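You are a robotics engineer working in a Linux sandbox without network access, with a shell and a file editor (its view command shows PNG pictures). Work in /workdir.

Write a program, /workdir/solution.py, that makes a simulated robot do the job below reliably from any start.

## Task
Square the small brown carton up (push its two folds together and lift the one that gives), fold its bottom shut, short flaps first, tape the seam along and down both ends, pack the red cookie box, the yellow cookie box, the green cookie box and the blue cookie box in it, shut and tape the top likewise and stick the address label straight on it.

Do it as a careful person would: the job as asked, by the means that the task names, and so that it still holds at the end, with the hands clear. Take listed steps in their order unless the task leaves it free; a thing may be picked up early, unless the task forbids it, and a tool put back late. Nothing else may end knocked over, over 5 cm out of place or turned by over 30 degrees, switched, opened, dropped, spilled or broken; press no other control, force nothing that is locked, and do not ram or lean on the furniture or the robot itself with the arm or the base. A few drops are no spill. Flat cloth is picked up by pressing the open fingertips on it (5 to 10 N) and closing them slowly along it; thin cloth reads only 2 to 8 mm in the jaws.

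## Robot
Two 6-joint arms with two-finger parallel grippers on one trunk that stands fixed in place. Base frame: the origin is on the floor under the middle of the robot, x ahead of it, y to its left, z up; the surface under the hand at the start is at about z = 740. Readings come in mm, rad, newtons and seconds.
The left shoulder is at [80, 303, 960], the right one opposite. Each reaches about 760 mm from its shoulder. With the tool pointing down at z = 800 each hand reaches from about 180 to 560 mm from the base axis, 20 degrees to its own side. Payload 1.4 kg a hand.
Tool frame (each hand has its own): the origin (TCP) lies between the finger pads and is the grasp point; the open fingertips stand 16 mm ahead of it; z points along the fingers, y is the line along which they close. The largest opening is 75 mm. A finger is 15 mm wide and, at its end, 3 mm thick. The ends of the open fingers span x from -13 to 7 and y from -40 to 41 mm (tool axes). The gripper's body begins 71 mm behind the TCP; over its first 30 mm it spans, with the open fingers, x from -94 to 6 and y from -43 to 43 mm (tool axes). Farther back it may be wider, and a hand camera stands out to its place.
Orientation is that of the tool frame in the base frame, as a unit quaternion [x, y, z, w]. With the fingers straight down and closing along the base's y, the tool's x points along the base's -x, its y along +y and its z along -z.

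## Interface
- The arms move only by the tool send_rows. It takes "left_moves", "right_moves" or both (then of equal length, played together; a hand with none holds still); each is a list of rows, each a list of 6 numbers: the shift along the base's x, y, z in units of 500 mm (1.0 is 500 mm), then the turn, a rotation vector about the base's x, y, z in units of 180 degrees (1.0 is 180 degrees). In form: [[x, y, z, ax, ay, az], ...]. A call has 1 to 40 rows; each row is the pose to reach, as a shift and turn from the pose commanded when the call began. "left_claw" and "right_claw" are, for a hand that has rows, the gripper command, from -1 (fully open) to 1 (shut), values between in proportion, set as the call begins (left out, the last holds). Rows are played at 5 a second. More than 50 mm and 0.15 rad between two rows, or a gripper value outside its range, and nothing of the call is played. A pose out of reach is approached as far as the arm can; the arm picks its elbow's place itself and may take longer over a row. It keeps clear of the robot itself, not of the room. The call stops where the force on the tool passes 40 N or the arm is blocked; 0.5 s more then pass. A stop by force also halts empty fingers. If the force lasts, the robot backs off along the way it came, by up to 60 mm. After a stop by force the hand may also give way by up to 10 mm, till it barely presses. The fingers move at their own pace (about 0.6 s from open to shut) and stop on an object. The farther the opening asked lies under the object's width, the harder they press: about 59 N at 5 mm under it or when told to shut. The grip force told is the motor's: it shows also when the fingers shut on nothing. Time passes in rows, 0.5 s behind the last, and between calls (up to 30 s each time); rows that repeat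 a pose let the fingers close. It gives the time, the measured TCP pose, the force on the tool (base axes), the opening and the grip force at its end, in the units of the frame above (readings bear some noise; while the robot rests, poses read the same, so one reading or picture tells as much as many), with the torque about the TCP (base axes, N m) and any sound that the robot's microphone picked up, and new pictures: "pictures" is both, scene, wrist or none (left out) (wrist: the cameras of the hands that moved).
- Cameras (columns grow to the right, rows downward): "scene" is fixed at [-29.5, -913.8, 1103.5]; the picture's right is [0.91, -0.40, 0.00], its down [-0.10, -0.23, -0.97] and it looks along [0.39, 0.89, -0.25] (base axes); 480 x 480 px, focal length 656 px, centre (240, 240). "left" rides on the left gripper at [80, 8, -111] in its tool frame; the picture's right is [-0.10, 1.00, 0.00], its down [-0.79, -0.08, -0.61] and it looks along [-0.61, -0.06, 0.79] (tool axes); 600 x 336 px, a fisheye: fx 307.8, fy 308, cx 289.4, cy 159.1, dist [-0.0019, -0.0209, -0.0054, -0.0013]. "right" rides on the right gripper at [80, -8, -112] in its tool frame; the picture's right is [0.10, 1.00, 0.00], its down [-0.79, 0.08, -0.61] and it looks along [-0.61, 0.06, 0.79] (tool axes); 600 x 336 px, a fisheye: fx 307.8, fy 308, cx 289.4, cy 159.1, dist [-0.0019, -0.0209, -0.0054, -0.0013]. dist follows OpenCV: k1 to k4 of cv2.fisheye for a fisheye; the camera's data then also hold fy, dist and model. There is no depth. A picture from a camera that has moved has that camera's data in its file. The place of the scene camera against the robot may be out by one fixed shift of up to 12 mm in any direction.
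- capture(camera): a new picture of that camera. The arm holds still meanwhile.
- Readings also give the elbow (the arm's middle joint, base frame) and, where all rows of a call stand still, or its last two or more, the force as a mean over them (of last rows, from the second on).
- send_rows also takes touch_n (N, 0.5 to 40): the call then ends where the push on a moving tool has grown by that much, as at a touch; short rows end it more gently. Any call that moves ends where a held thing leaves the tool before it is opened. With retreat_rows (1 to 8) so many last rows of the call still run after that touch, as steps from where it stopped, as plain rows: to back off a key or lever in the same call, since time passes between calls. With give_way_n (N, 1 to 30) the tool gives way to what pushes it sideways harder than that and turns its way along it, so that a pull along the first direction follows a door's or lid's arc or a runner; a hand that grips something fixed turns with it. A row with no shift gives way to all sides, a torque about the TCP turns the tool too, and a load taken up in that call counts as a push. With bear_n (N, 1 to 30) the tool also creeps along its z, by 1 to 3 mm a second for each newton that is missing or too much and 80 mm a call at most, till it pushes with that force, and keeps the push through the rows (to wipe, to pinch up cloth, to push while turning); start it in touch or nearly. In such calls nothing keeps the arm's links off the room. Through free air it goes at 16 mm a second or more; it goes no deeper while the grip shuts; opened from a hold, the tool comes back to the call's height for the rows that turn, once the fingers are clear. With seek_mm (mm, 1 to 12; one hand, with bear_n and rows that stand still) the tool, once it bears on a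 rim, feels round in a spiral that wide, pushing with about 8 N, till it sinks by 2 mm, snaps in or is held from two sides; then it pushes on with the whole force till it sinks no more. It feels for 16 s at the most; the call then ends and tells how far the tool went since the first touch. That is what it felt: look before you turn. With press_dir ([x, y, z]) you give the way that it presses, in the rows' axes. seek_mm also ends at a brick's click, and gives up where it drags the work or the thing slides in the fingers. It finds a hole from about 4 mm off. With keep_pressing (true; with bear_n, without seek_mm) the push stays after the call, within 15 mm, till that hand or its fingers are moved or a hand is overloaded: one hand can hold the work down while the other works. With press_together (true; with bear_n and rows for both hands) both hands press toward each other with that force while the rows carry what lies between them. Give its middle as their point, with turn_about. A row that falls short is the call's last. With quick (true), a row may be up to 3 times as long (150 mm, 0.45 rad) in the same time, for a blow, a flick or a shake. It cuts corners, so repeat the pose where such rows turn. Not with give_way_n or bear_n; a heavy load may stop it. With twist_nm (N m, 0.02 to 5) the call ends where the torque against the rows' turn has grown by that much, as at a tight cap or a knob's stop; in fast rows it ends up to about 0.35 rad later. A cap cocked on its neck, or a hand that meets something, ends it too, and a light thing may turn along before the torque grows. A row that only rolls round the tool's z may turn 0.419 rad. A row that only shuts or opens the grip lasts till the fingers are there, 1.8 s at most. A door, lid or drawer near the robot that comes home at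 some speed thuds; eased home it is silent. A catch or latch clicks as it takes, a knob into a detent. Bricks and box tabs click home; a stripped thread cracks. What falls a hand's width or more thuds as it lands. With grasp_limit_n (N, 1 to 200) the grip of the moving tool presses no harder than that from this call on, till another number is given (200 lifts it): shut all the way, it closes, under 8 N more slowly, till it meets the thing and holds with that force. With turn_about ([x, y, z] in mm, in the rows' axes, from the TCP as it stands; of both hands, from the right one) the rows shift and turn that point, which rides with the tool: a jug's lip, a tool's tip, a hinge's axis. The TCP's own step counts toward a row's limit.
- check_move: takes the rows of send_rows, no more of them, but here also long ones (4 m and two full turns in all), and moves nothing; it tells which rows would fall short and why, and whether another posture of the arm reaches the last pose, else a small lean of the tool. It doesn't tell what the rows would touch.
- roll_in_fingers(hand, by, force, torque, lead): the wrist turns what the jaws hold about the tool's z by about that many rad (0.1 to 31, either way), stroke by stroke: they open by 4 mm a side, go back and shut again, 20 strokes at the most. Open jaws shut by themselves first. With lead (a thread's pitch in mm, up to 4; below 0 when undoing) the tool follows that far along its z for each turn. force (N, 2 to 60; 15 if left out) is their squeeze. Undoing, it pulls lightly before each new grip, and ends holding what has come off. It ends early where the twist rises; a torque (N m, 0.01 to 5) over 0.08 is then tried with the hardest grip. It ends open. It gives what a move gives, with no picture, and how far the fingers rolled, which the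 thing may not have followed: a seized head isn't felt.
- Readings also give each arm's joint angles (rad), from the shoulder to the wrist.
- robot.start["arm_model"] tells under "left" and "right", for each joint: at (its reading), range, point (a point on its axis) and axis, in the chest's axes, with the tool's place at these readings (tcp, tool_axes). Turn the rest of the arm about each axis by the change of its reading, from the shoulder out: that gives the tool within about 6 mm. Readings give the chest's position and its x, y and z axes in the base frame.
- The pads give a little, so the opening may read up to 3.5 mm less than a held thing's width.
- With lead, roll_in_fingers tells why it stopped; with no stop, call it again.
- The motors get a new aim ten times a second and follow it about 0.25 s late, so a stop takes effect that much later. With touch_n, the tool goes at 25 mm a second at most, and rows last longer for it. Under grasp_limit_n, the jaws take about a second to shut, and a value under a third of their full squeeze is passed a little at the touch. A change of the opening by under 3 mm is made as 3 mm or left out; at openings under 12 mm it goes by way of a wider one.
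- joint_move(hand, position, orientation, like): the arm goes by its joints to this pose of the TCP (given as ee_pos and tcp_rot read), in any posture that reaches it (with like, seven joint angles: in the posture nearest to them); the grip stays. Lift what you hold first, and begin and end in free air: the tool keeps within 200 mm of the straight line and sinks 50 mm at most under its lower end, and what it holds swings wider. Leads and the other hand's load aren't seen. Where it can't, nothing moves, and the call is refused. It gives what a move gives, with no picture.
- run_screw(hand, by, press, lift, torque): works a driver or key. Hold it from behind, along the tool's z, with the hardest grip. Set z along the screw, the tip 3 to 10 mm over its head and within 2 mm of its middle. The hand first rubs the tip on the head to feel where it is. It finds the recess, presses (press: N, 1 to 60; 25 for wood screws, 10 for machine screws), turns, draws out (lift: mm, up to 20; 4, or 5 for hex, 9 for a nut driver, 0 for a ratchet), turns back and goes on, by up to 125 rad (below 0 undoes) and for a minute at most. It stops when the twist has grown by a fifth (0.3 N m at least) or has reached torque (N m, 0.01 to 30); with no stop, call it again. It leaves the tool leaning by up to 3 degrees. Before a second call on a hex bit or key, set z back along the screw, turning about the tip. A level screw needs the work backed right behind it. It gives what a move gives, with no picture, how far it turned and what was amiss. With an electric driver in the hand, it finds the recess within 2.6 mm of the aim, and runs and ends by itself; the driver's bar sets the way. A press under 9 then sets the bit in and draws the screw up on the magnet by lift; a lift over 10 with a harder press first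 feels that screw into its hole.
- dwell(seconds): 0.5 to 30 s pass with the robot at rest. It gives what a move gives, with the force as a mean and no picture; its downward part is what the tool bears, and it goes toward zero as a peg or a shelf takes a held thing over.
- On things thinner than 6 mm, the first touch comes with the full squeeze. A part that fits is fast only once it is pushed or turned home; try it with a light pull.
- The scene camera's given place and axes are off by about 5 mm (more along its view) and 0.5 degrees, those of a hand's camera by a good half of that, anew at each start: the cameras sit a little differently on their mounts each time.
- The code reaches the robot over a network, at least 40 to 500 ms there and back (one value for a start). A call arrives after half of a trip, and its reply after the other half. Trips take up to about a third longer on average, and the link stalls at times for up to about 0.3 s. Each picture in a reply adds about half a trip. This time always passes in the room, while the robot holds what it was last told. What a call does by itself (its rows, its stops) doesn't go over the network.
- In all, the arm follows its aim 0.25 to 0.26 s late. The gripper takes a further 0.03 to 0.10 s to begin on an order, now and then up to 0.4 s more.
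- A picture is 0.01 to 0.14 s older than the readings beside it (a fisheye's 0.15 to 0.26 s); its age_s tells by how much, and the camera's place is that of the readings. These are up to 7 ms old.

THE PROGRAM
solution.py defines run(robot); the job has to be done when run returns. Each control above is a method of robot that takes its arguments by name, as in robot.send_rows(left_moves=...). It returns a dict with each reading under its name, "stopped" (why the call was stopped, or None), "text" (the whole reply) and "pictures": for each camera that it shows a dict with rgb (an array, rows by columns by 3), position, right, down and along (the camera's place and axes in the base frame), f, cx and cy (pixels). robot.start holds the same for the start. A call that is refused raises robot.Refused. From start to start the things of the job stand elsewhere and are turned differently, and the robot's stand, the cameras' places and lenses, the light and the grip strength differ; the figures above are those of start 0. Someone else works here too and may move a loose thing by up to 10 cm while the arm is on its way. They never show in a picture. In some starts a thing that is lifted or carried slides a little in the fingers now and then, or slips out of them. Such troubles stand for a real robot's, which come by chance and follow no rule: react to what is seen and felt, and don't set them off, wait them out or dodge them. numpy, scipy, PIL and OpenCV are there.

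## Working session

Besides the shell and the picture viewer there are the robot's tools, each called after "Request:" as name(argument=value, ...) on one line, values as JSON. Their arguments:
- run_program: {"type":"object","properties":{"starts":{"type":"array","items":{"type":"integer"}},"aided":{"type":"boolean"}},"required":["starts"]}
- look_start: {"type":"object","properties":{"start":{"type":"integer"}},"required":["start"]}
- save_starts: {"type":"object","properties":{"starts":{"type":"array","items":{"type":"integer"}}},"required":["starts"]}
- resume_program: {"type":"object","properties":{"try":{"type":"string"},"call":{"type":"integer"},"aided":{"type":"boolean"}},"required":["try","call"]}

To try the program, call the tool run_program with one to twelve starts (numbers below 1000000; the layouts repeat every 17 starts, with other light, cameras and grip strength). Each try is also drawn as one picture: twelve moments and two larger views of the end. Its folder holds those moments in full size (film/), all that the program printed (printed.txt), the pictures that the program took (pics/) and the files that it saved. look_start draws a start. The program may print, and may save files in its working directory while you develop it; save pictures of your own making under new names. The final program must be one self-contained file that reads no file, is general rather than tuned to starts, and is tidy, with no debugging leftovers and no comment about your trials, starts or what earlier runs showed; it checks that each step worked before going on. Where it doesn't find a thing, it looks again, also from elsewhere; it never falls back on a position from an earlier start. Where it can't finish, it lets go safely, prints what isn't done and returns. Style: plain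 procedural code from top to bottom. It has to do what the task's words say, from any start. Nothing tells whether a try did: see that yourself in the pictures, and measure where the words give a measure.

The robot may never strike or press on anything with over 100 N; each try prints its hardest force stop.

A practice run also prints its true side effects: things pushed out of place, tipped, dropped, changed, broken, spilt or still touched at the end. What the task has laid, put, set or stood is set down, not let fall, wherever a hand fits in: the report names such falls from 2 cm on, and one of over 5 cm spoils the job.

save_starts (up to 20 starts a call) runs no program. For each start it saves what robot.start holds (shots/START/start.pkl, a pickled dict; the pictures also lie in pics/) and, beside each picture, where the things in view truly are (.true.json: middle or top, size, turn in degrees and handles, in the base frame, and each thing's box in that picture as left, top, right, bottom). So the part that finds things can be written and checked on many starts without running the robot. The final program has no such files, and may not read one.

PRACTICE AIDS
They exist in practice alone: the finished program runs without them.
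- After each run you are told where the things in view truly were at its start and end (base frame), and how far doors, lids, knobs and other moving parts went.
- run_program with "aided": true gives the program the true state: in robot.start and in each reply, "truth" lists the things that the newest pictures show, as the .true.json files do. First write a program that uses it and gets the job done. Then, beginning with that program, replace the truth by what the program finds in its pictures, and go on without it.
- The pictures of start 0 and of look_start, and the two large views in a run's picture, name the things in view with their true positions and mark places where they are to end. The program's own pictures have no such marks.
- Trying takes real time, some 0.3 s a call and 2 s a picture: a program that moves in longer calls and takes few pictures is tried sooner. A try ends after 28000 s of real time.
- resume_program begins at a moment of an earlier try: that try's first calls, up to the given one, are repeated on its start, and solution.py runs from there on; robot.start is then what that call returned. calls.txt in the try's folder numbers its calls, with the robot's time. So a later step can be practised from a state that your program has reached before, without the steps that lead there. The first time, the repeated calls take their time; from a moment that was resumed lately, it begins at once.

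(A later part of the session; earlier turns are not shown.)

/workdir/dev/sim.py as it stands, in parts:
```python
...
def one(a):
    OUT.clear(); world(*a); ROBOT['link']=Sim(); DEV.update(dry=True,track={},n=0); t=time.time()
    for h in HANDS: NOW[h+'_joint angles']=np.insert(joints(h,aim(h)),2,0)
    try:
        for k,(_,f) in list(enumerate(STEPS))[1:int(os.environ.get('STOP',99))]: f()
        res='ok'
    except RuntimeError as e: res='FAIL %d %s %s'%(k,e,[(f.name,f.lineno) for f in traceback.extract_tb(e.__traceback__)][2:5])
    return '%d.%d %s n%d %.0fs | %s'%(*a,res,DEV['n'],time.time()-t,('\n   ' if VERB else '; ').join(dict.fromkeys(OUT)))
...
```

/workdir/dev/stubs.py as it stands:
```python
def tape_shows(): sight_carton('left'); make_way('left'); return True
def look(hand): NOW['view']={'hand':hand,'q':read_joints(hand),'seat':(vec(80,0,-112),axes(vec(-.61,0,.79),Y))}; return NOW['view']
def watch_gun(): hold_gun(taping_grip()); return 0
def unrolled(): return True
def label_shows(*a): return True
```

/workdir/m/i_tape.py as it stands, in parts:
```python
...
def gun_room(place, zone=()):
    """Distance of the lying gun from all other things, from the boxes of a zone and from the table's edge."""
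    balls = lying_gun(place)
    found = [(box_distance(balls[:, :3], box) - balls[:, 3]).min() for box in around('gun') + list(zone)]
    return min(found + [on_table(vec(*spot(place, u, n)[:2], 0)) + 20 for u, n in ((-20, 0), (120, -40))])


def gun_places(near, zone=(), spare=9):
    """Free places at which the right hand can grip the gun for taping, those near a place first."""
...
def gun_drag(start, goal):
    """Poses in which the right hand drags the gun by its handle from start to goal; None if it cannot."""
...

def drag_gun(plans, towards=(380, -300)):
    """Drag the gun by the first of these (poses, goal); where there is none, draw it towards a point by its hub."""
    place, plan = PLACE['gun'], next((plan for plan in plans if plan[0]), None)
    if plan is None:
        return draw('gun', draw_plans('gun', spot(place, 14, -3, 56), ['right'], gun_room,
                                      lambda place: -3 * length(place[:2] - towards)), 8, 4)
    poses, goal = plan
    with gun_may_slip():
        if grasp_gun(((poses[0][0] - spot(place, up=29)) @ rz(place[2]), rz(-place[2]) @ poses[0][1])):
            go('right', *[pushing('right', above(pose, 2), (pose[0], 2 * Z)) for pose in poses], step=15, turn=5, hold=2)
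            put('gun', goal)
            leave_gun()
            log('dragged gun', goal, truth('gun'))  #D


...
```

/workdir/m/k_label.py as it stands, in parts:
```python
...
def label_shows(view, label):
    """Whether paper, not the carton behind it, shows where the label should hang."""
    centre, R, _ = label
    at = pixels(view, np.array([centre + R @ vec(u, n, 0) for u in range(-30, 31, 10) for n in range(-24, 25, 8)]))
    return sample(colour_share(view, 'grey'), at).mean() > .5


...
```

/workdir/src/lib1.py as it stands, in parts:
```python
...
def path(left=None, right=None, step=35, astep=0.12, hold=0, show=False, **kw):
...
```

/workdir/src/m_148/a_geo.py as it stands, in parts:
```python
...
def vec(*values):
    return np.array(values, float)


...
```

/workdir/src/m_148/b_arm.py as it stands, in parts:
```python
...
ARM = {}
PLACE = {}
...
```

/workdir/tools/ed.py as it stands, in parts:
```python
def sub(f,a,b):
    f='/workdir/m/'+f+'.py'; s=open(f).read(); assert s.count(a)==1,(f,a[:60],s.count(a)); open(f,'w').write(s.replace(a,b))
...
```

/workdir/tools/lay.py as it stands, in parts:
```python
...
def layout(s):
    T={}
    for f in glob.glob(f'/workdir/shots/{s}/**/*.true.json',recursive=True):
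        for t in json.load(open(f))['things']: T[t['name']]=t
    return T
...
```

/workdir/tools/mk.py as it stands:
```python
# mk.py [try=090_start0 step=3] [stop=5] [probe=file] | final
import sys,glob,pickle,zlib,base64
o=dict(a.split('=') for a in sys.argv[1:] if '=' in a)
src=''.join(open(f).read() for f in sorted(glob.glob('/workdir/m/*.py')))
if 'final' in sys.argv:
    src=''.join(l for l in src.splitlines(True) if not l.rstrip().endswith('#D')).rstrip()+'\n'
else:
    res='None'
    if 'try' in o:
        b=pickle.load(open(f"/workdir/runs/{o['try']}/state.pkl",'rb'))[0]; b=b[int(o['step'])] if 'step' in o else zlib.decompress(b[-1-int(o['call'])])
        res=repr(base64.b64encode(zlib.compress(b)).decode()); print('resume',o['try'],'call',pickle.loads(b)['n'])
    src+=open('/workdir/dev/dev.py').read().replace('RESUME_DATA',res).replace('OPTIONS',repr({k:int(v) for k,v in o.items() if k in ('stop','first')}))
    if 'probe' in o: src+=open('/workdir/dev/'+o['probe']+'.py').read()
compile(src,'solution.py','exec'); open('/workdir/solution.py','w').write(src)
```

```bash
cd /workdir && (V=1 STOP=6 python3 dev/sim.py "[0]" "[24]" | cut -c1-160 | tail -22 > /tmp/s1 & V=1 STOP=6 python3 dev/sim.py "[3]" "[16]" | cut -c1-160 | tail -22; wait; cat /tmp/s1); grep -n "^def draw_plans" -A52 m/f_cookie.py
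```

```text
3.16 FAIL 5 the tape gun could not be taken [] n180 44s | carry red [322.5 356.5 -62.5] left (0, -8, 0) [395.7 460.3 15.8]
   took red (0, -8, 0) 54 None
   carry yellow [309.5 260.5 -159.8] left (180, -8, 0) [504.5 476.9 118.4]
   took yellow (180, -8, 0) 54 None
   carry blue [500.3 249.9 154.7] left (180, -8, 0) [308.9 380.2 141.5]
   took blue (180, -8, 0) 54 None
   crack 0.00
   tube [395. -20. -90. 84.] 1 
   draw gun [365.6 -277.3 18.8] right [26.8 -22.5 0. ] [10.7 22.9 117.6 40.2 87.2 -84.2]
   drawn None
   draw gun [392. -300. 19.8] right [-26.8 22.5 0. ] [6.2 27.6 110.4 42.8 87.2 -84.6]
   draw gun [365.7 -276. 19.7] right [26.8 -22.5 0. ] [10.9 23. 117.6 40.2 87.2 -84.2]
   draw gun [394.5 -297.9 19.9] right [-32.9 12. 0. ] [6.5 28.1 109.7 43. 87.2 -84.6]
   draw gun [361.6 -288.2 19.8] right [32.9 -12. 0. ] [8.9 22.2 118.8 39.8 87.2 -84.1]
   draw gun [394.8 -302.1 19.6] right [-26.8 22.5 0. ] [5.8 28.1 109.5 43.1 87.2 -84.6]
   draw gun [364.8 -279.2 19.9] right [26.8 -22.5 0. ] [10.4 22.8 117.8 40.1 87.2 -84.1]
   draw gun [391.4 -298.9 19.9] right [-26.8 22.5 0. ] [6.4 27.5 110.6 42.7 87.2 -84.6]
   draw gun [362.4 -275.6 20.2] right [26.8 -22.5 0. ] [11.1 22.4 118.4 39.9 87.2 -84.1]
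   draw gun [387.6 -300.8 18.9] right [-26.8 22.5 0. ] [6.1 26.8 111.6 42.3 87.2 -84.5]
0.24 FAIL 5 the tape gun could not be taken [] n173 41s | carry green [484.7 304. 27.4] left (0, -8, 0) [299.4 432.6 106. ]
   took green (0, -8, 0) 54 None
   carry red [326.3 295.4 -50.9] left (0, -8, 0) [473.1 522. 161.6]
   took red (0, -8, 0) 54 None
   crack 0.00
   tube [400. -20. -90. 84.] 1 
   draw gun [475.1 -274.3 20.1] right [-103.4 -37.6 0. ] [8.3 43.6 83.2 53.9 87.4 -83.7]
   drawn None
   draw gun [370.4 -312.2 18.9] right [17.5 30.3 0. ] [4.3 23.8 116.2 40.6 87.4 -82.2]
   draw gun [385.9 -285.5 18.7] right [-32.9 -12. 0. ] [8.5 26.5 112.1 42.1 87.4 -82.5]
   draw gun [350.8 -294.6 18.1] right [35. 0. 0.] [7.8 20.3 121.6 38.8 87.4 -81.9]
   draw gun [387.7 -295. 18.3] right [-35. 0. 0.] [6.9 26.8 111.6 42.3 87.4 -82.6]
   draw gun [350.6 -295.3 18.2] right [35. 0. 0.] [7.6 20.2 121.7 38.8 87.4 -81.9]
   draw gun [383.8 -294.4 17. ] right [-35. 0. 0.] [7. 26.1 112.7 41.9 87.4 -82.5]
   draw gun [348.3 -295.1 17. ] right [35. 0. 0.] [7.7 19.8 122.3 38.6 87.4 -81.8]
   draw gun [380.8 -293.9 16.3] right [-32.9 12. 0. ] [7.1 25.6 113.5 41.6 87.4 -82.4]
   dragged gun [260.8 -313.2 70.6] None
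69:def draw_plans(name, top, hands, room, merit):
70-    """Ways to draw a thing over the table with shut fingers on the point top, as (hand, first pose, step).
71-
72-    room and merit judge a place; the best places come first.
73-    """
74-    place = PLACE[name]
75-    steps = [step for far in (35, 55, 80, 110) for step in heading(np.arange(0, 360, 20)) * far if on_table(place + step) > 0
76-             and min(room(place + step * s) for s in (.25, .5, .75, 1)) > min(8, room(place) - 1)]
77-    starts = [(hand, tip(top + heading(out) * off, rz(out) @ ry(-slant) @ ori(turn * side))) for turn in (90, 50, 130, 15, 165)
78-              for slant, off in ((0, 0), (20, 0), (32, 0), (-15, 0), (39, 0), (39, -15), (-15, 15), (-30, 15))
79-              for hand in hands for out in [yaw_of(top - shoulder(hand))] for side in (1, -1)]
80-    starts = [(hand, pose) for hand, pose in starts if fits(hand, (pose, above(pose, 30)), 0, (name, 'arm'), 3, 3)]
81-    for step in sorted(steps, key=lambda step: merit(place + step) + 2 * min(room(place + step), 30), reverse=True):
82-        for hand, pose in starts:
83-            if fits(hand, [(pose[0] + step + Z * up, pose[1]) for up in (0, 45)], 0, (name, 'arm')):
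84-                yield hand, pose, step
85-
86-
87-def draw(name, plans, press, pull):
88-    """Draw a thing that no hand can grasp to a better place."""
89-    plan = next(plans, None)
90-    if plan is None:
91-        raise RuntimeError(f'the {name} is out of reach')
92-    hand, pose, step = plan
93-    log('draw', name, PLACE[name], hand, step, np.degrees(joints(hand, pose)))  #D
94-    if name in COOKIES:
95-        free_hand(hand)
96-    travel(hand, above(pose, 30), jaw=0, hold=1)
97-    way = [leaning(hand, (pose[0] + step * s - 2 * Z, pose[1]), press, unit(step) * pull * (s > 0)) for s in np.linspace(0, 1, 5)]
98-    go(hand, way[0], pace=8, hold=1)
99-    go(hand, *way, step=8, hold=2)
100-    go(hand, (pose[0] + step + 45 * Z, pose[1]))
101-    put(name, PLACE[name] + step)
102-    log('drawn', truth(name))  #D
103-
104-
105-def cookie_draws(name):
106-    """Ways to draw a cookie box to where it can be grasped or, if it stands on edge, sideways so that it falls flat."""
107-    def room(place):
108-        rim = np.array([spot(place, u, n, 8) for u in (-42, -14, 14, 42) for n in (-27, 0, 27)])
109-        return min(box_distance(rim, box).min() for box in around(name))
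110-
111-    def merit(place):
112-        return 200 * any(any(cookie_grips(hand, name, place, spare=8)) for hand in HANDS) - length(place[:2] - (410, 300))
113-
114-    top = spot(PLACE[name], up=KINDS[name]['top'])
115-    if not lies_flat(name):
116-        for side in sorted(heading(PLACE[name][2] + vec(90, -90)), key=lambda side: -room(PLACE[name] + 60 * side)):
117-            yield from (plan for plan in draw_plans(name, top + 8 * side, HANDS, room, merit) if length(plan[2] - 65 * side) < 28)
118-    yield from draw_plans(name, top, HANDS, room, merit)
119-
120-
121-def draw_cookie(name):
```

```bash
cd /workdir && cat > /tmp/g.py <<'E'
import sys
__name__='x'
exec(open('/workdir/dev/sim.py').read())
a=eval(sys.argv[1]); os.environ['STOP']='5'; print(one(a)[:40])
print({k:PLACE[k] for k in ('gun','label','carton','leaflet')}, np.degrees(ARM['right']['offset']))
yaw=PLACE['gun'][2]
G=list(gun_places(PLACE['gun'],(),5)); print(len(G)); print(np.array(G[:8]))
for x in (440,410,380,350,320,290):
    row=''
    for y in (-200,-230,-260,-290,-320,-350):
        p=vec(x,y,yaw); r=gun_room(p)
        row+='%4d%s '%(r,'*' if r>0 and any(gun_drag(p,g) for g in G[:25]) else '.')
    print(x,row)
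E
python3 /tmp/g.py "(0,24)" > /tmp/s1 & python3 /tmp/g.py "(3,16)"; wait; cat /tmp/s1
```

```text
3.16 ok n130 5s | 
{'gun': array([ 365.3, -277.6,   19.9]), 'label': array([ 422.3, -405.1,   -1.1]), 'carton': array([412.7, -20.3, -97.6]), 'leaflet': array([669.4,   2.5,   6.1])} [-0.1  0.  -0.5 -0.3  2.8  0.4]
76
[[ 314.6 -309.6   59.5]
 [ 313.6 -261.3  -67.5]
 [ 305.8 -265.2  -73.2]
 [ 294.6 -363.5   63.2]
 [ 312.7 -210.3  -54.2]
 [ 299.4 -287.9  -73.5]
 [ 314.4 -264.7  -88.1]
 [ 304.8 -256.5  -77. ]]
440   -8.   -1.   27.    3.  -21.  -43. 
410   -2.   19*   36*   12.  -12.  -38. 
380    1*   31*   50*   20.   -9.  -39. 
350    5*   35*   43*   19*  -10.  -23. 
320    9*   21*   21*   21*    9*  -15. 
290   13*   16*   16*   16*   13*  -16. 
0.24 ok n121 5s | 
{'gun': array([ 476.8, -271.8,   19.1]), 'label': array([ 404.6, -418.9,   -3.5]), 'carton': array([404. , -22.2, -96.8]), 'leaflet': array([662. , 109.1,  -2.6])} [-0.1  0.4 -0.2 -0.8  2.6 -1.7]
77
[[ 496.  -258.4   99. ]
 [ 552.1 -262.2   78.3]
 [ 533.1 -291.3   96.1]
 [ 523.1 -311.1   98.9]
 [ 547.4 -291.5   86.7]
 [ 548.3 -301.9   82.5]
 [ 559.6 -313.2   71.2]
 [ 541.4 -285.3  106.4]]
440   -5.   23*   37.   10.  -15.  -38. 
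410   -3.   26*   48*   19.   -5.  -28. 
380    0.   29*   57*   28.    4.  -25. 
350    3*   33*   42*   32.    2.  -27. 
320    6*   21*   21*   21*    5.  -10. 
290   10*   16*   16*   16*   16*   -3. 
```

```bash
cd /workdir && grep -H "draw gun\|== 5\|== 15" runs/14[78]_*/log.txt | grep -B1 "draw gun" | cut -c6-150; V=1 python3 dev/sim.py "[3]" "[20]" | cut -c1-160 | tail -9 > /tmp/s1 & V=1 STOP=10 python3 dev/sim.py "[7]" "[16]" | cut -c1-160 | grep -v "^   gun\|drawn\|took"; wait; cat /tmp/s1
```

```text
148_start127/log.txt:#211 == 5 taking the tape gun t 470 cpu 29
148_start127/log.txt:#233 draw gun [450.4 -277. 76.7] right [-75.2 -27.4 0. ] [12.3 34.3 98.1 44.5 90.3 -84.7]
7.16 FAIL 9 the red is out of reach [('rearrange', 155), ('draw_cookie', 126), ('draw', 91)] n211 17s | carry blue [483.4 266.7 72.5] left (0, -8, 0) [316.1 421
   crack -0.00
   tube [375. -20. -90. 84.] 1 
   dragged gun [336.8 -253.1 -59.2] None
   plans [(13, 0), (10, 2), (8, 0), (7, 2), (6, 2)]
   turn_over r gun=-2
   turn_over r gun=-3
   yellow None
   yellow None 1
   green None
   green None 1
   blue None
   blue None 1
   laid None None
   pressed [0. 0. 0.] 1 None None
   draw gun [311.9 -212.6 -74. ] right [26.8 -22.5 0. ] [25.2 8.6 136.2 31.6 87.5 -78.4]
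   drawn None
   draw gun [342.6 -235.9 -73.2] right [-26.8 -22.5 0. ] [17.8 13.3 130.3 32.9 87.5 -79.6]
   draw gun [316.4 -259.3 -73.1] right [17.5 30.3 0. ] [14.3 7.9 137. 31.5 87.5 -79. ]
   draw gun [337.2 -231.5 -73.6] right [-26.8 -22.5 0. ] [19.1 12.4 131.4 32.6 87.5 -79.4]
   draw gun [313. -254.5 -74.2] right [26.8 22.5 0. ] [15.7 7.3 137.8 31.4 87.5 -78.8]
   draw gun [336.5 -231.9 -75. ] right [-26.8 -22.5 0. ] [19.1 12.2 131.6 32.5 87.5 -79.3]
```

```bash
cd /workdir && python3 - <<'E'
exec(open('tools/ed.py').read())
sub('i_tape','towards=(380, -300)','towards=(345, -260)')
E
(nohup python3 dev/sim.py "[0,3,16,14,1,4,5,6,7,8,9,10,11,12,13,15]" "[0,16,20,24,26,27]" > /tmp/sim150.txt 2>&1 &) ; python3 -c "
import sys; sys.path.insert(0,'tools'); from lay import layout
for k,v in layout(2).items(): print(k,v['centre'],v['yaw'])"; ls -d runs/*_start2 runs/*_start19 2>/dev/null; cat m/z_run.py; sed -n '230,250p' m/d_find.py
```

```text
red cookie box [-13.0, 564.0, 759.0] 147.0
runs/020_start2
runs/091_start2
STEPS = [('finding the things', survey), ('laying the carton straight', lay_flat_straight),
         ('squaring the carton up', square_up), ('standing it bottom up', stand_on_its_top),
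         ('folding its bottom shut', fold_shut), ('taking the tape gun', take_gun), ('taping the bottom', tape_seam),
         ('laying the tape gun aside', park_gun), ('turning the carton over', turn_over), ('packing the cookie boxes', pack),
         ('folding the top shut', fold_shut), ('taking the tape gun again', take_gun), ('taping the top', tape_seam),
         ('laying the tape gun down', lay_gun_down), ('sticking the label on', stick_label), ('putting the tape gun back', return_gun)]


def let_go(hand):
    """Set down what a hand carries, open it and draw it back."""
    if hand == 'right' and 'taken' in GUN and 'gun' not in SOLID and ARM[hand]['holds']:
        put_gun_down(GUN['taken'])
    elif len(ARM[hand]['load']):
        with suppress(RuntimeError):
            shift(hand, Z * (TABLE + 38 - aim(hand)[0][2]), touch_n=8)
    grip(hand, min(opening(hand) + 15, 75))
    drop_load(hand)
    go(hand, above(behind(aim(hand), 45), 25))


def run(robot):
    begin(robot)
    for number, (_, step) in enumerate(STEPS):
        try:
            step()
        except Exception as trouble:
            print(f'Stopped because {trouble}. Not done: ' + ', '.join(name for name, _ in STEPS[number:]) + '.')
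            for hand in HANDS:
                with suppress(RuntimeError, robot.Refused):
                    let_go(hand)
            return
    print('The carton is packed, taped and labelled.')
def on_table(place):
    return -box_distance(spot(place), ROOM['top'])

Traceback (most recent call last):
  File "<string>", line 3, in <module>
    for k,v in layout(2).items(): print(k,v['centre'],v['yaw'])
                                          ~^^^^^^^^^^
KeyError: 'centre'
```

Request:
look_start(start=2)

```text
t: 0.0
left_ee_pos: [186.7, 626.6, 956.6]
left_tcp_rot: [-0.001, 1.0, 0.005, -0.002]
left_ft_force: [-0.3, 0.4, -0.5]
left_torque: [-0.02, -0.04, 0.01]
left_opening: 74.9
left_grasp_force: 0.2
left_joint angles: [-1.086, 0.367, 0.0, 1.482, 1.285, 1.58, -1.082]
left_elbow: [114.0, 402.1, 1206.0]
right_ee_pos: [271.1, 9.2, 956.6]
right_tcp_rot: [-0.003, 1.0, 0.003, -0.002]
right_ft_force: [0.1, -0.6, 0.6]
right_torque: [-0.01, -0.02, 0.0]
right_opening: 74.9
right_grasp_force: 0.1
right_joint angles: [0.878, 0.508, 0.0, 1.279, 1.353, 1.564, 0.873]
right_elbow: [154.9, -186.1, 1190.9]
chest position: [0.1, 0.1, 960.0]
chest axes: [[1.0, 0.0001, 0.0], [-0.0001, 1.0, 0.0], [0.0, 0.0, 1.0]]
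pictures: runs/152_start2/pics/000_scene.png, runs/152_start2/pics/000_right.png, runs/152_start2/pics/000_left.png
```

View /workdir/runs/152_start2/pics/000_scene.png

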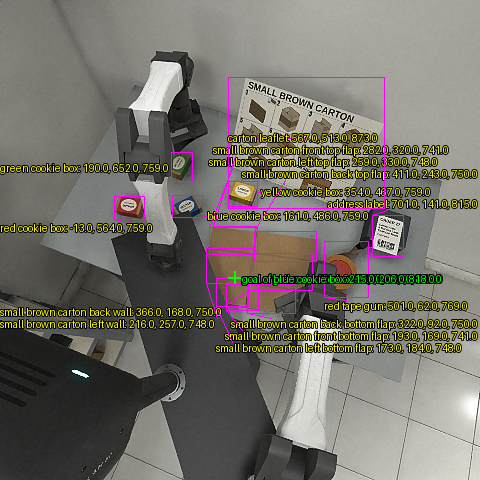

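```bash
cd /workdir && python3 -c "
import sys; sys.path.insert(0,'tools'); from lay import layout
for k,v in layout(2).items(): print(k,v.get('centre'),v.get('yaw'))"; cat runs/146_start104/printed.txt; sed -n 1,110p m/g_open.py; sed -n 1,24p m/h_flaps.py
```

```text
red cookie box [-13.0, 564.0, 759.0] 147.0
small brown carton inside None -31.0
yellow cookie box [354.0, 467.0, 759.0] -42.0
green cookie box [190.0, 652.0, 759.0] 44.0
blue cookie box [161.0, 486.0, 759.0] 8.0
address label [701.0, 141.0, 815.0] -42.0
small brown carton back bottom flap [322.0, 92.0, 750.0] None
small brown carton back wall [366.0, 168.0, 750.0] None
small brown carton front bottom flap [193.0, 169.0, 741.0] None
small brown carton left bottom flap [173.0, 184.0, 748.0] None
red tape gun [501.0, 62.0, 769.0] 53.0
small brown carton left wall [216.0, 257.0, 748.0] None
small brown carton back top flap [411.0, 243.0, 750.0] None
small brown carton left top flap [259.0, 330.0, 748.0] None
small brown carton front top flap [282.0, 320.0, 741.0] None
carton leaflet [567.0, 513.0, 873.0] -45.0
Stopped because the table does not stand in front of both arms. Not done: laying the carton straight, squaring the carton up, standing it bottom up, folding its bottom shut, taking the tape gun, taping the bottom, laying the tape gun aside, turning the carton over, packing the cookie boxes, folding the top shut, taking the tape gun again, taping the top, laying the tape gun down, sticking the label on, putting the tape gun back.
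# ---------------------------------------------------------------- squaring the carton up

def work_x():
    """How far ahead the carton is worked on: as far as the leaflet leaves room."""
    edge = np.array([vec(125, y, TABLE) for y in range(-180, 260, 40)])
    return max([x for x in range(380, 421, 5) if box_distance(edge + X * x, SOLID['leaflet'][0]).min() > 22] + [375])


def anchor_pose(place, push=0, back=0, slant=35, height=1):
    """The left fingers on or just over the table, against the fold that stays down."""
    point = spot(place, -179 - back, 0, height)
    force = push * (heading(place[2]) - .2 * Z * (height < 2))
    return pushing('left', tip(point, ori(place[2] + 90, 8, -slant)), (point, force))


def lifter_pose(place, angle, push=0, press=0, back=0, roll=9):
    """The right fingers at the fold that gives, with the short wall raised by this angle.

    One finger rests on top, and the first roll sets how far below it the other one meets the fold.
    """
    sin, cos = np.sin(np.radians(angle)), np.cos(np.radians(angle))
    height = 150 * sin + np.interp(angle, (10, 40), (10.4 - roll / 2, -5))
    point = spot(place, 25 + 150 * cos + max(-1, (3 - 11 * cos) / max(sin, .3)) + back, 0, max(height, 1))
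    R = ori(place[2] + 90, np.interp(angle, (5, 50), (4, 12)), np.interp(angle, (0, 14), (roll, 30)))
    return pushing('right', tip(point + 14 * R[:, 1], R), (point, -heading(place[2]) * push - Z * press))


def slide_flat(goal):
    """One stroke toward the goal, with the fingertips of both hands pressed on the flat carton."""
    start = PLACE['flat']
    turn = np.clip(wrap(goal[2] - start[2]), -50, 50)

    def point(hand, s, height):
        return spot((*(start + (goal - start) * s)[:2], turn * (s - .5)), np.interp(start[0], (260, 400), (55, -15)),
                    95 * SIDE[hand], height)

    def poses(s, height, press=0, pull=0):
        both = {}
        for hand in HANDS:
            at = point(hand, s, height)
            R = ori(turn * (s - .5), np.interp(at[0], (300, 500), (-5, 35)), -10 * SIDE[hand])
            both[hand] = pushing(hand, tip(at, R), (at, pull * unit(point(hand, s + .01, height) - at) - press * Z))
        return both

    travel_both(poses(0, 45))
    move(poses(0, 12, 6), pace=7, hold=1)
    move(*[poses(s, 12, 6, 3) for s in np.linspace(0, 1, 6)], step=12, turn=4, hold=2)
    state('slid')  #D
    move(poses(1, 12, 4), poses(1, 70))
    put('flat', (*goal[:2], start[2] + turn))


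def opening_place():
    """A place for the flat carton at which the right hand is clear of the tape gun."""
    places = [vec(work_x(), y, -90) for y in range(0, 121, 10)]
    ignore = COOKIES + ('flat', 'table', 'arm')
    return next((place for place in places if fits('right', [lifter_pose(place, 0, back=25)], 28, ignore, 6)), places[-1])


def lay_flat_straight():
    """Clear the cookie boxes away and slide the flat carton to where both hands get at its folds."""
    goal = opening_place()
    if on_table(goal * (1, 0, 1) - 175 * Y) < -20:
        raise RuntimeError('the table does not stand in front of both arms')
    turns = np.linspace(0, wrap(PLACE['flat'][2] - goal[2]), 13)
    make_room([block((410, 0, 0), (0, 0, 0), (280, 520, 100)), block(goal, (-220, 15, 0), (100, 130, 100))]
              + [block(goal + turn * Z, (0, 0, 0), (360, 260, 100)) for turn in turns])
    for _ in range(8):
        place = sight('flat', PLACE['flat'][2] + np.arange(-60, 61, 4))
        if length((place - goal)[:2] * (1.5, 1)) < 18 and abs(wrap(place[2] - goal[2])) < 6:
            return
        slide_flat(goal)
    raise RuntimeError('the flat carton could not be laid straight')


def lying_carton(x):
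    """Boxes of the open tube; x is the place of the flat carton and the angle of its short walls."""
    lean = heading(x[2]) * np.cos(np.radians(x[3])) + Z * np.sin(np.radians(x[3]))
    ends = [(spot(x, u, 0, 3) + 75 * lean, rz(x[2]) @ ry(-x[3]), vec(75, 122, 1.5)) for u in (-176.5, 26.5)]
    return ends + [(spot(x, -75, 0, z) + up * lean, rz(x[2]), vec(100, 125, 1.5)) for z, up in ((1.5, 0), (4.5, 150))]


def crack_open(slant, roll, most):
    """Push the folds together and lift the one that gives; where the carton stays shut, lay it down again."""
    place = PLACE['flat']

    def poses(angle, push=0, press=0, back=0):
        return {'left': anchor_pose(place, push, back, slant), 'right': lifter_pose(place, angle, push, press, back, roll)}

    travel_both({hand: above(pose, 35) for hand, pose in poses(0, back=13).items()}, (0, 28))
    move(poses(0, back=13), poses(0, 0, 1.5, 13), poses(0, 3, 1.5), poses(0, 7, 1.5), step=6, hold=1)
    for angle, push, press in ((4, 7, 0), (4, 11, 0), (5, 15, 0), (7, most, 0), (14, 13, 1), (22, 9, 1.5), (35, 7, 2), (48, 5, 2.5)):
        move(poses(angle, push, press), step=6, hold=1)
        state((angle, push))  #D
    lag = [where(hand)[0] - aim(hand)[0] for hand in HANDS]
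    log('crack', (lag[1] - lag[0]) @ heading(place[2]))  #D
    if -20 < (lag[1] - lag[0]) @ heading(place[2]) < 11:
        return True
    move(poses(25, 5), poses(1, 2), poses(1, back=13), step=10)
    move({hand: above(aim(hand), 60) for hand in HANDS})
    return False


def bend_past_square():
    """Swing the opened carton on beyond square and let it spring back."""
    start, end = PLACE['flat'], vec(work_x(), -20, -90)
    for share, height, angle, push, press in ((0, 3, 65, 4, 3), (.1, 6, 80, 3, 3), (1, 7, 85, 2.5, 3), (1, 7, 96, 2.5, 8)):
        place = start + (end - start) * share
        move({'left': anchor_pose(place, push + share, height=height), 'right': lifter_pose(place, angle, push, press)}, step=10, hold=1)
        state(angle)  #D
# ---------------------------------------------------------------- folding the flaps

# Where along its hinge a flap is pinched, at what slant and at what radius.
PINCHES = {LEFT: (20, 35, 54), FAR: (-95, 72, 57)}


def set_carton(place=None, **folds):
    """Note where the carton stands now and how far the named flaps are folded."""
    for k, name in enumerate(('right', 'far', 'left', 'near')):
        CARTON['folds'][k] = folds.get(name, CARTON['folds'][k])

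    def shape(place):
        return standing_carton(place, CARTON['folds'], *place[3:])

    top = CARTON['rim'] + 75 * (min(CARTON['folds']) < 45)
    pattern = [('brown', z, weight, *patch) for s in (1, -1)
               for z, weight, out, width in ((8, 1, 0, 6), (top / 2, 1, 0, 6), (top - 8, 1, 0, 6), (0, -1, 18, 20), (top, -1, 18, 20))
               for patch in (((100 + out) * s, 0, width, 140), (0, (75 + out) * s, 190, width))]
    KINDS['carton'] = dict(pattern=pattern, top=top, colour='brown', shape=shape, rest=blocks(), bulk=shape,
                           spread=(10, 10, 6, 3), searches=(32, 18, 10, 7), least=.12, views=2)
    put('carton', PLACE['carton'] if place is None else place)


def sight_carton(hand):
```

View /workdir/runs/146_start104/film.png

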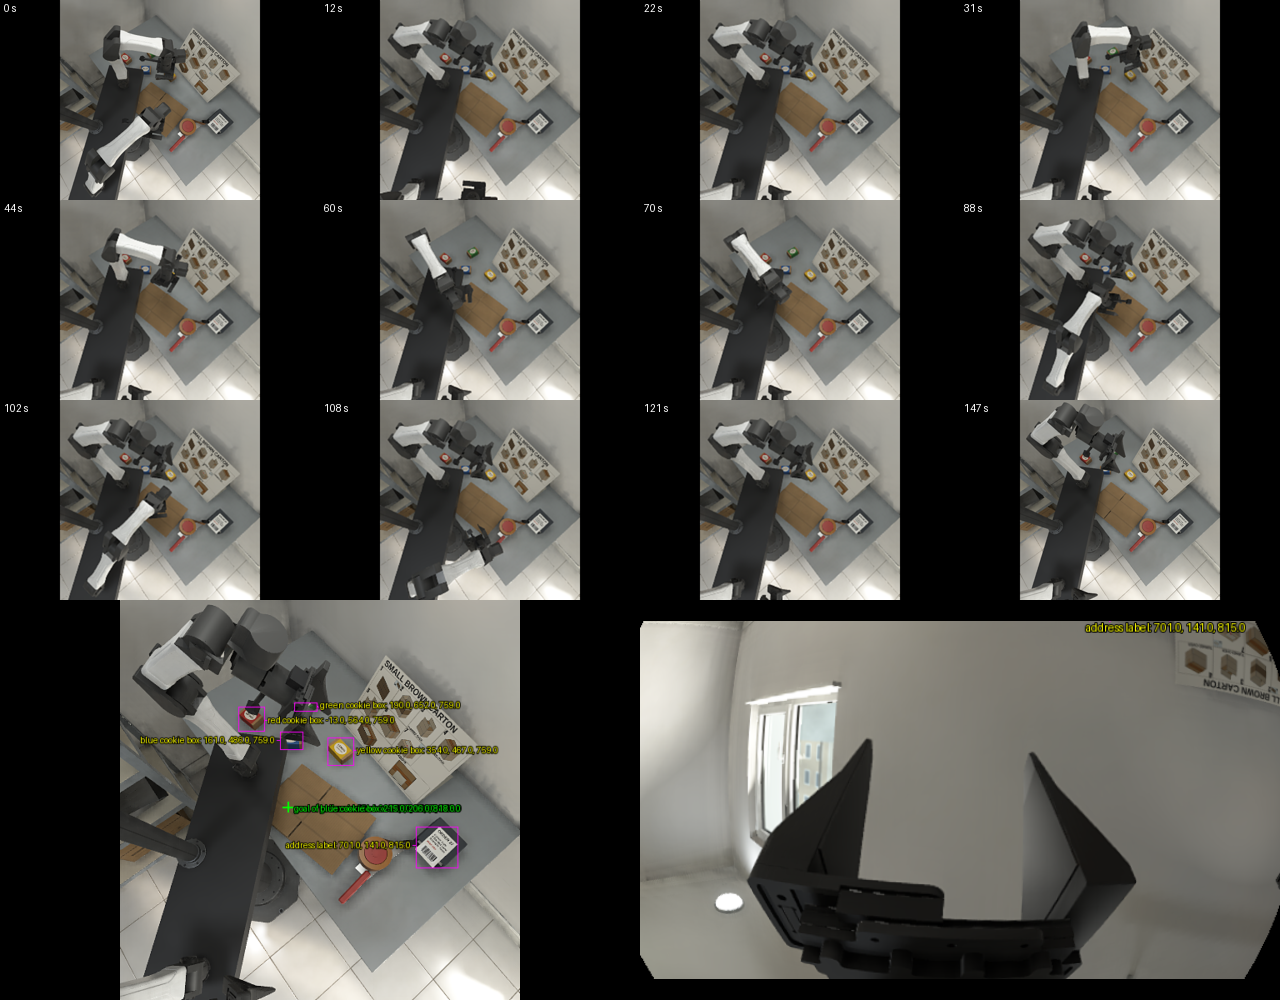

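```bash
cd /workdir && sleep 330; cut -c1-170 /tmp/sim150.txt
python3 tools/mk.py final && cp solution.py src/final_153.py && diff src/final_149.py solution.py; python3 -m pyflakes solution.py 2>&1 | head
```

```text
0.0 ok n367 19s | 
0.16 ok n381 31s | peel_label r trunk=0
0.20 FAIL 6 the left hand cannot steady the carton behind the gun [('roll_tape', 353), ('end_tape', 314)] n143 5s | 
0.24 ok n374 26s | 
0.26 ok n368 23s | turn_over r gun=-2; turn_over r gun=-4; peel_label r wall=0
0.27 ok n361 22s | 
3.0 ok n368 20s | leave_gun r label=-6
3.16 ok n382 25s | grasp_gun r label=-1
3.20 FAIL 15 the tape gun could not be put back [] n404 31s | roll_tape l J4=-1; leave_flap r J6=-5; look_from* r J6=-3
3.24 ok n378 21s | 
3.26 ok n376 19s | 
3.27 ok n378 20s | 
16.0 ok n403 25s | turn_over r gun=-1; turn_over r gun=-3
16.16 ok n380 24s | turn_over r gun=-4; turn_over r gun=-6
16.20 ok n377 19s | turn_over r gun=-4; turn_over r gun=-6
16.24 ok n376 20s | travel_both* r gun=0; turn_over r gun=1
16.26 ok n383 23s | turn_over r gun=-4; turn_over r gun=-6
16.27 ok n381 18s | travel_both* r gun=0; turn_over r gun=0
14.0 ok n376 25s | 
14.16 ok n377 19s | leave_flap r J6=0; peel_label* r wall=-33; peel_label r wall=-31; peel_label r wall=-17
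14.20 ok n376 22s | travel_both* r gun=1; turn_over r gun=0
14.24 ok n386 26s | leave_flap r J6=0
14.26 ok n368 25s | 
14.27 ok n370 20s | 
1.0 ok n368 22s | 
1.16 ok n358 20s | travel_both* r gun=0; turn_over r gun=0
1.20 ok n377 22s | turn_over r gun=0
1.24 ok n376 20s | 
1.26 ok n369 21s | 
1.27 ok n377 21s | roll_tape l J4=-2; turn_over r gun=0
4.0 ok n376 22s | 
4.16 ok n377 22s | 
4.20 ok n397 24s | 
4.24 ok n386 26s | peel_label r gun=-2
4.26 ok n378 20s | travel_both* r gun=0; turn_over r gun=0
4.27 ok n377 26s | 
1590c1590
< def drag_gun(plans, towards=(380, -300)):
---
> def drag_gun(plans, towards=(345, -260)):
1761a1762,1765
> def in_reach(path):
>     return all(slack('right', (goal['right'][0] + 7 * Y, goal['right'][1])) > 2 for goal in taping_goals(path))
> 
> 
1769,1770c1773
<         poses = [goal['right'] for goal in taping_goals(path)]
<         if min(slack('right', (pose[0] + 7 * Y, pose[1])) for pose in poses) < 2:
---
>         if not in_reach(path):
1772c1775
<         right = np.array([sent_balls('right', pose) for pose in poses])
---
>         right = np.array([sent_balls('right', goal['right']) for goal in taping_goals(path)])
1790a1794
>     edge = [(99, 11.5, 42, 0, 1.5), (110, 8, 43, 0, .5), (118, -3, 42, 0, 0), (118, -16, 39, 0, 0)]
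1794c1798,1800
<     roll((99, 11.5, 42, 0, 1.5), (110, 8, 43, 0, .5), (118, -3, 42, 0, 0), (118, -16, 39, 0, 0))
---
>     while GUN['skew'] < 9 and not in_reach(edge):
>         GUN['skew'] += 3
>     roll(*edge)
1976a1983,1989
> def label_shows(view, label):
>     """Whether paper, not the carton behind it, shows where the label should hang."""
>     centre, R, _ = label
>     at = pixels(view, np.array([centre + R @ vec(u, n, 0) for u in range(-30, 31, 10) for n in range(-24, 25, 8)]))
>     return sample(colour_share(view, 'grey'), at).mean() > .5
> 
> 
1999,2000c2012
<         seat, share = fit(views, 'grey', hanging, seat, vec(4, 4, 5, 2), lambda x: [])
<         if share < .25:
---
>         if not label_shows(views[0], *hanging(seat)):
2001a2014
>         seat, _ = fit(views, 'grey', hanging, seat, vec(4, 4, 5, 2), lambda x: [])
python3.13: No module named pyflakes
```

```bash
cd /workdir && cmp solution.py src/final_153.py && python3 -c "import ast;ast.parse(open('solution.py').read())" && wc -l solution.py && grep -c "#D\|log('\|truth" solution.py; grep -c " ok " /tmp/sim150.txt; grep -v " ok " /tmp/sim150.txt | cut -c1-160; ls -d runs/15*
```

```text
2081 solution.py
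0
54
0.20 FAIL 6 the left hand cannot steady the carton behind the gun [('roll_tape', 353), ('end_tape', 314)] n143 5s | 
3.20 FAIL 15 the tape gun could not be put back [] n404 31s | roll_tape l J4=-1; leave_flap r J6=-5; look_from* r J6=-3
7.16 FAIL 9 the red is out of reach [('rearrange', 155), ('draw_cookie', 126), ('draw', 91)] n211 16s | turn_over r gun=-2; turn_over r gun=-3
runs/152_start2
```

Request:
run_program(starts=[144,145,146,147,148,149,150,151,152,153,154,155])

```text
start 144: the program ran to its end; ended at 1226 s after 585 calls; force stops 0; side effects: none; picture: runs/153_start144/film.png
truly, at the start (base frame, mm): red cookie box middle [408.0, 445.0, 759.0], turned 2.0 degrees; small brown carton inside top [445.0, 28.0, 818.0], turned 96.0 degrees; yellow cookie box middle [539.0, 376.0, 759.0], turned 101.0 degrees; green cookie box middle [653.0, 314.0, 759.0], turned -131.0 degrees; blue cookie box middle [600.0, 201.0, 759.0], turned -85.0 degrees; address label middle [549.0, -397.0, 815.0], turned -99.0 degrees; small brown carton left top flap middle [319.0, -10.0, 748.0], turned to 0.0 degrees (shut 90.0, open 0.0); small brown carton front top flap middle [313.0, 14.0, 741.0], turned to 0.0 degrees (shut 90.0, open 0.0); small brown carton left wall middle [403.0, -1.0, 748.0], turned to 2.0 degrees (shut 90.0, open 0.0); small brown carton back top flap middle [297.0, 163.0, 750.0], turned to 0.0 degrees (shut 90.0, open 0.0); small brown carton left bottom flap middle [487.0, 8.0, 748.0], turned to 0.0 degrees (shut 90.0, open 0.0); small brown carton right top flap middle [298.0, 189.0, 744.0], turned to -0.0 degrees (shut 90.0, open 0.0); small brown carton front bottom flap middle [488.0, 33.0, 741.0], turned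 to 0.0 degrees (shut 90.0, open 0.0); small brown carton back wall middle [385.0, 173.0, 750.0], turned to 178.0 degrees (shut 90.0, open 0.0); small brown carton right wall middle [382.0, 198.0, 744.0], turned to 2.0 degrees (shut 90.0, open 0.0); small brown carton back bottom flap middle [472.0, 182.0, 750.0], turned to 0.0 degrees (shut 90.0, open 0.0)
truly, at the end (base frame, mm): small brown carton middle [483.0, -17.0, 791.0], turned -87.0 degrees; address label middle [374.0, -18.0, 843.0], turned 2.0 degrees; small brown carton right top flap middle [408.0, -87.0, 838.0], turned to 90.0 degrees (shut 90.0, open 0.0); small brown carton back top flap middle [368.0, -28.0, 841.0], turned to 90.3 degrees (shut 90.0, open 0.0); small brown carton right wall middle [411.0, -125.0, 791.0], turned to 88.1 degrees (shut 90.0, open 0.0); small brown carton left top flap middle [404.0, 40.0, 838.0], turned to 90.0 degrees (shut 90.0, open 0.0); small brown carton front top flap middle [445.0, -19.0, 841.0], turned to 89.8 degrees (shut 90.0, open 0.0); red tape gun middle [442.0, -268.0, 769.0], turned 8.0 degrees
truly, parts that move: small brown carton left top flap turns from 90 (shut) to 0 (open) degrees: 0 at the start, 0 to 134.4 on the way, 90 at the end; small brown carton front top flap turns from 90 (shut) to 0 (open) degrees: 0 at the start, -6.1 to 89.9 on the way, 89.8 at the end; small brown carton left wall turns from 90 (shut) to 0 (open) degrees: 2 at the start, 2 to 135 on the way, 88.1 at the end; small brown carton back top flap turns from 90 (shut) to 0 (open) degrees: 0 at the start, -0.1 to 90.3 on the way, 90.3 at the end; small brown carton left bottom flap turns from 90 (shut) to 0 (open) degrees: 0 at the start, -0.1 to 151.7 on the way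, 89.7 at the end; small brown carton right top flap turns from 90 (shut) to 0 (open) degrees: -0 at the start, -1.5 to 134.4 on the way, 90 at the end; small brown carton front bottom flap turns from 90 (shut) to 0 (open) degrees: 0 at the start, -0.1 to 90.3 on the way, 90 at the end; small brown carton back wall turns from 90 (shut) to 0 (open) degrees: 178 at the start, 45 to 178 on the way, 91.9 at the end
The carton is packed, taped and labelled.

start 145: the program ran to its end; ended at 1281 s after 562 calls; force stops 1, the hardest at 40 N; side effects: none; picture: runs/153_start145/film.png
truly, at the start (base frame, mm): small brown carton middle [252.0, 149.0, 741.0], turned -69.0 degrees; red cookie box middle [446.0, 135.0, 759.0], turned -79.0 degrees; small brown carton inside top [210.0, 133.0, 818.0], turned -69.0 degrees; yellow cookie box middle [372.0, 458.0, 759.0], turned 85.0 degrees; green cookie box middle [231.0, 376.0, 759.0], turned 103.0 degrees; blue cookie box middle [442.0, 349.0, 759.0], turned -116.0 degrees; address label middle [517.0, -407.0, 815.0], turned -87.0 degrees; small brown carton back wall middle [305.0, 9.0, 750.0], turned to 178.0 degrees (shut 90.0, open 0.0); small brown carton back bottom flap middle [222.0, -22.0, 750.0], turned to 0.0 degrees (shut 90.0, open 0.0); small brown carton back top flap middle [387.0, 39.0, 750.0], turned to 0.0 degrees (shut 90.0, open 0.0); small brown carton front bottom flap middle [170.0, 118.0, 741.0], turned to 0.0 degrees (shut 90.0, open 0.0); small brown carton left wall middle [243.0, 172.0, 748.0], turned to 2.0 degrees (shut 90.0, open 0.0); small brown carton left bottom flap middle [164.0, 143.0, 748.0], turned to 0.0 degrees (shut 90.0, open 0.0); small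 brown carton left top flap middle [322.0, 202.0, 748.0], turned to 0.0 degrees (shut 90.0, open 0.0); small brown carton front top flap middle [334.0, 180.0, 741.0], turned to 0.0 degrees (shut 90.0, open 0.0); red tape gun middle [422.0, -230.0, 769.0], turned 8.0 degrees
truly, at the end (base frame, mm): small brown carton middle [484.0, -15.0, 791.0], turned -86.0 degrees; address label middle [377.0, -19.0, 843.0], turned 5.0 degrees; small brown carton right top flap middle [412.0, -87.0, 838.0], turned to 90.0 degrees (shut 90.0, open 0.0); small brown carton left top flap middle [405.0, 40.0, 838.0], turned to 90.0 degrees (shut 90.0, open 0.0); small brown carton back top flap middle [370.0, -28.0, 841.0], turned to 90.3 degrees (shut 90.0, open 0.0); small brown carton left wall middle [400.0, 78.0, 791.0], turned to 88.0 degrees (shut 90.0, open 0.0); small brown carton right wall middle [416.0, -124.0, 791.0], turned to 88.0 degrees (shut 90.0, open 0.0)
truly, parts that move: small brown carton back wall turns from 90 (shut) to 0 (open) degrees: 178 at the start, 45 to 178 on the way, 92 at the end; small brown carton back bottom flap turns from 90 (shut) to 0 (open) degrees: 0 at the start, -7.1 to 90.3 on the way, 90 at the end; small brown carton back top flap turns from 90 (shut) to 0 (open) degrees: 0 at the start, -0.3 to 90.3 on the way, 90.3 at the end; small brown carton front bottom flap turns from 90 (shut) to 0 (open) degrees: 0 at the start, 0 to 90.3 on the way, 90 at the end; small brown carton left wall turns from 90 (shut) to 0 (open) degrees: 2 at the start, 2 to 135 on the way, 88 at the end; small brown carton left bottom flap turns from 90 (shut) to 0 (open) degrees: 0 at the start, 0 to 151.9 on the way, 89.7 at the end; small brown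 carton left top flap turns from 90 (shut) to 0 (open) degrees: 0 at the start, 0 to 134.4 on the way, 90 at the end; small brown carton front top flap turns from 90 (shut) to 0 (open) degrees: 0 at the start, -5.6 to 89.7 on the way, 89.6 at the end
The carton is packed, taped and labelled.

start 146: the program ran to its end; ended at 1148 s after 539 calls; force stops 0; side effects: none; picture: runs/153_start146/film.png
truly, at the start (base frame, mm): small brown carton middle [260.0, 84.0, 741.0], turned -86.0 degrees; red cookie box middle [291.0, 331.0, 759.0], turned -126.0 degrees; small brown carton inside top [216.0, 81.0, 818.0], turned -86.0 degrees; yellow cookie box middle [413.0, 270.0, 759.0], turned 12.0 degrees; green cookie box middle [478.0, 423.0, 759.0], turned 8.0 degrees; blue cookie box middle [320.0, 503.0, 759.0], turned -155.0 degrees; address label middle [465.0, -407.0, 815.0], turned -97.0 degrees; small brown carton left wall middle [259.0, 110.0, 748.0], turned to 2.0 degrees (shut 90.0, open 0.0); small brown carton back wall middle [271.0, -65.0, 750.0], turned to 178.0 degrees (shut 90.0, open 0.0); small brown carton left top flap middle [343.0, 116.0, 748.0], turned to 0.0 degrees (shut 90.0, open 0.0); small brown carton front top flap middle [348.0, 91.0, 741.0], turned to 0.0 degrees (shut 90.0, open 0.0); small brown carton left bottom flap middle [174.0, 103.0, 748.0], turned to 0.0 degrees (shut 90.0, open 0.0); small brown carton front bottom flap middle [173.0, 78.0, 741.0], turned to 0.0 degrees (shut 90.0, open 0.0); small brown carton back top flap middle [359.0, -59.0, 750.0], turned to 0.0 degrees (shut 90.0, open 0.0); small brown carton back bottom flap middle [183.0, -71.0, 750.0], turned to 0.0 degrees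 (shut 90.0, open 0.0); red tape gun middle [339.0, -252.0, 769.0], turned 4.0 degrees
truly, at the end (base frame, mm): small brown carton middle [485.0, -18.0, 791.0], turned -88.0 degrees; address label middle [377.0, -18.0, 843.0], turned 2.0 degrees; small brown carton right top flap middle [410.0, -88.0, 838.0], turned to 90.0 degrees (shut 90.0, open 0.0); small brown carton left top flap middle [407.0, 39.0, 838.0], turned to 90.0 degrees (shut 90.0, open 0.0); small brown carton back top flap middle [370.0, -28.0, 841.0], turned to 90.3 degrees (shut 90.0, open 0.0); red tape gun middle [341.0, -243.0, 769.0], turned 5.0 degrees; small brown carton right wall middle [413.0, -126.0, 791.0], turned to 88.1 degrees (shut 90.0, open 0.0); small brown carton left wall middle [404.0, 77.0, 791.0], turned to 88.1 degrees (shut 90.0, open 0.0); small brown carton front top flap middle [447.0, -20.0, 841.0], turned to 89.9 degrees (shut 90.0, open 0.0)
truly, parts that move: small brown carton left wall turns from 90 (shut) to 0 (open) degrees: 2 at the start, 2 to 135 on the way, 88.1 at the end; small brown carton back wall turns from 90 (shut) to 0 (open) degrees: 178 at the start, 45 to 178 on the way, 91.9 at the end; small brown carton left top flap turns from 90 (shut) to 0 (open) degrees: 0 at the start, 0 to 134.4 on the way, 90 at the end; small brown carton front top flap turns from 90 (shut) to 0 (open) degrees: 0 at the start, -5.7 to 90 on the way, 89.9 at the end; small brown carton left bottom flap turns from 90 (shut) to 0 (open) degrees: 0 at the start, 0 to 152.1 on the way, 89.7 at the end; small brown carton front bottom flap turns from 90 (shut) to 0 (open) degrees: 0 at the start, 0 to 90.3 on the way, 90 at the end; small brown carton back top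 flap turns from 90 (shut) to 0 (open) degrees: 0 at the start, -0.5 to 90.3 on the way, 90.3 at the end; small brown carton back bottom flap turns from 90 (shut) to 0 (open) degrees: 0 at the start, -6.7 to 90.2 on the way, 90 at the end
The carton is packed, taped and labelled.

start 147: the program ran to its end; ended at 1189 s after 596 calls; force stops 0; side effects: none; picture: runs/153_start147/film.png
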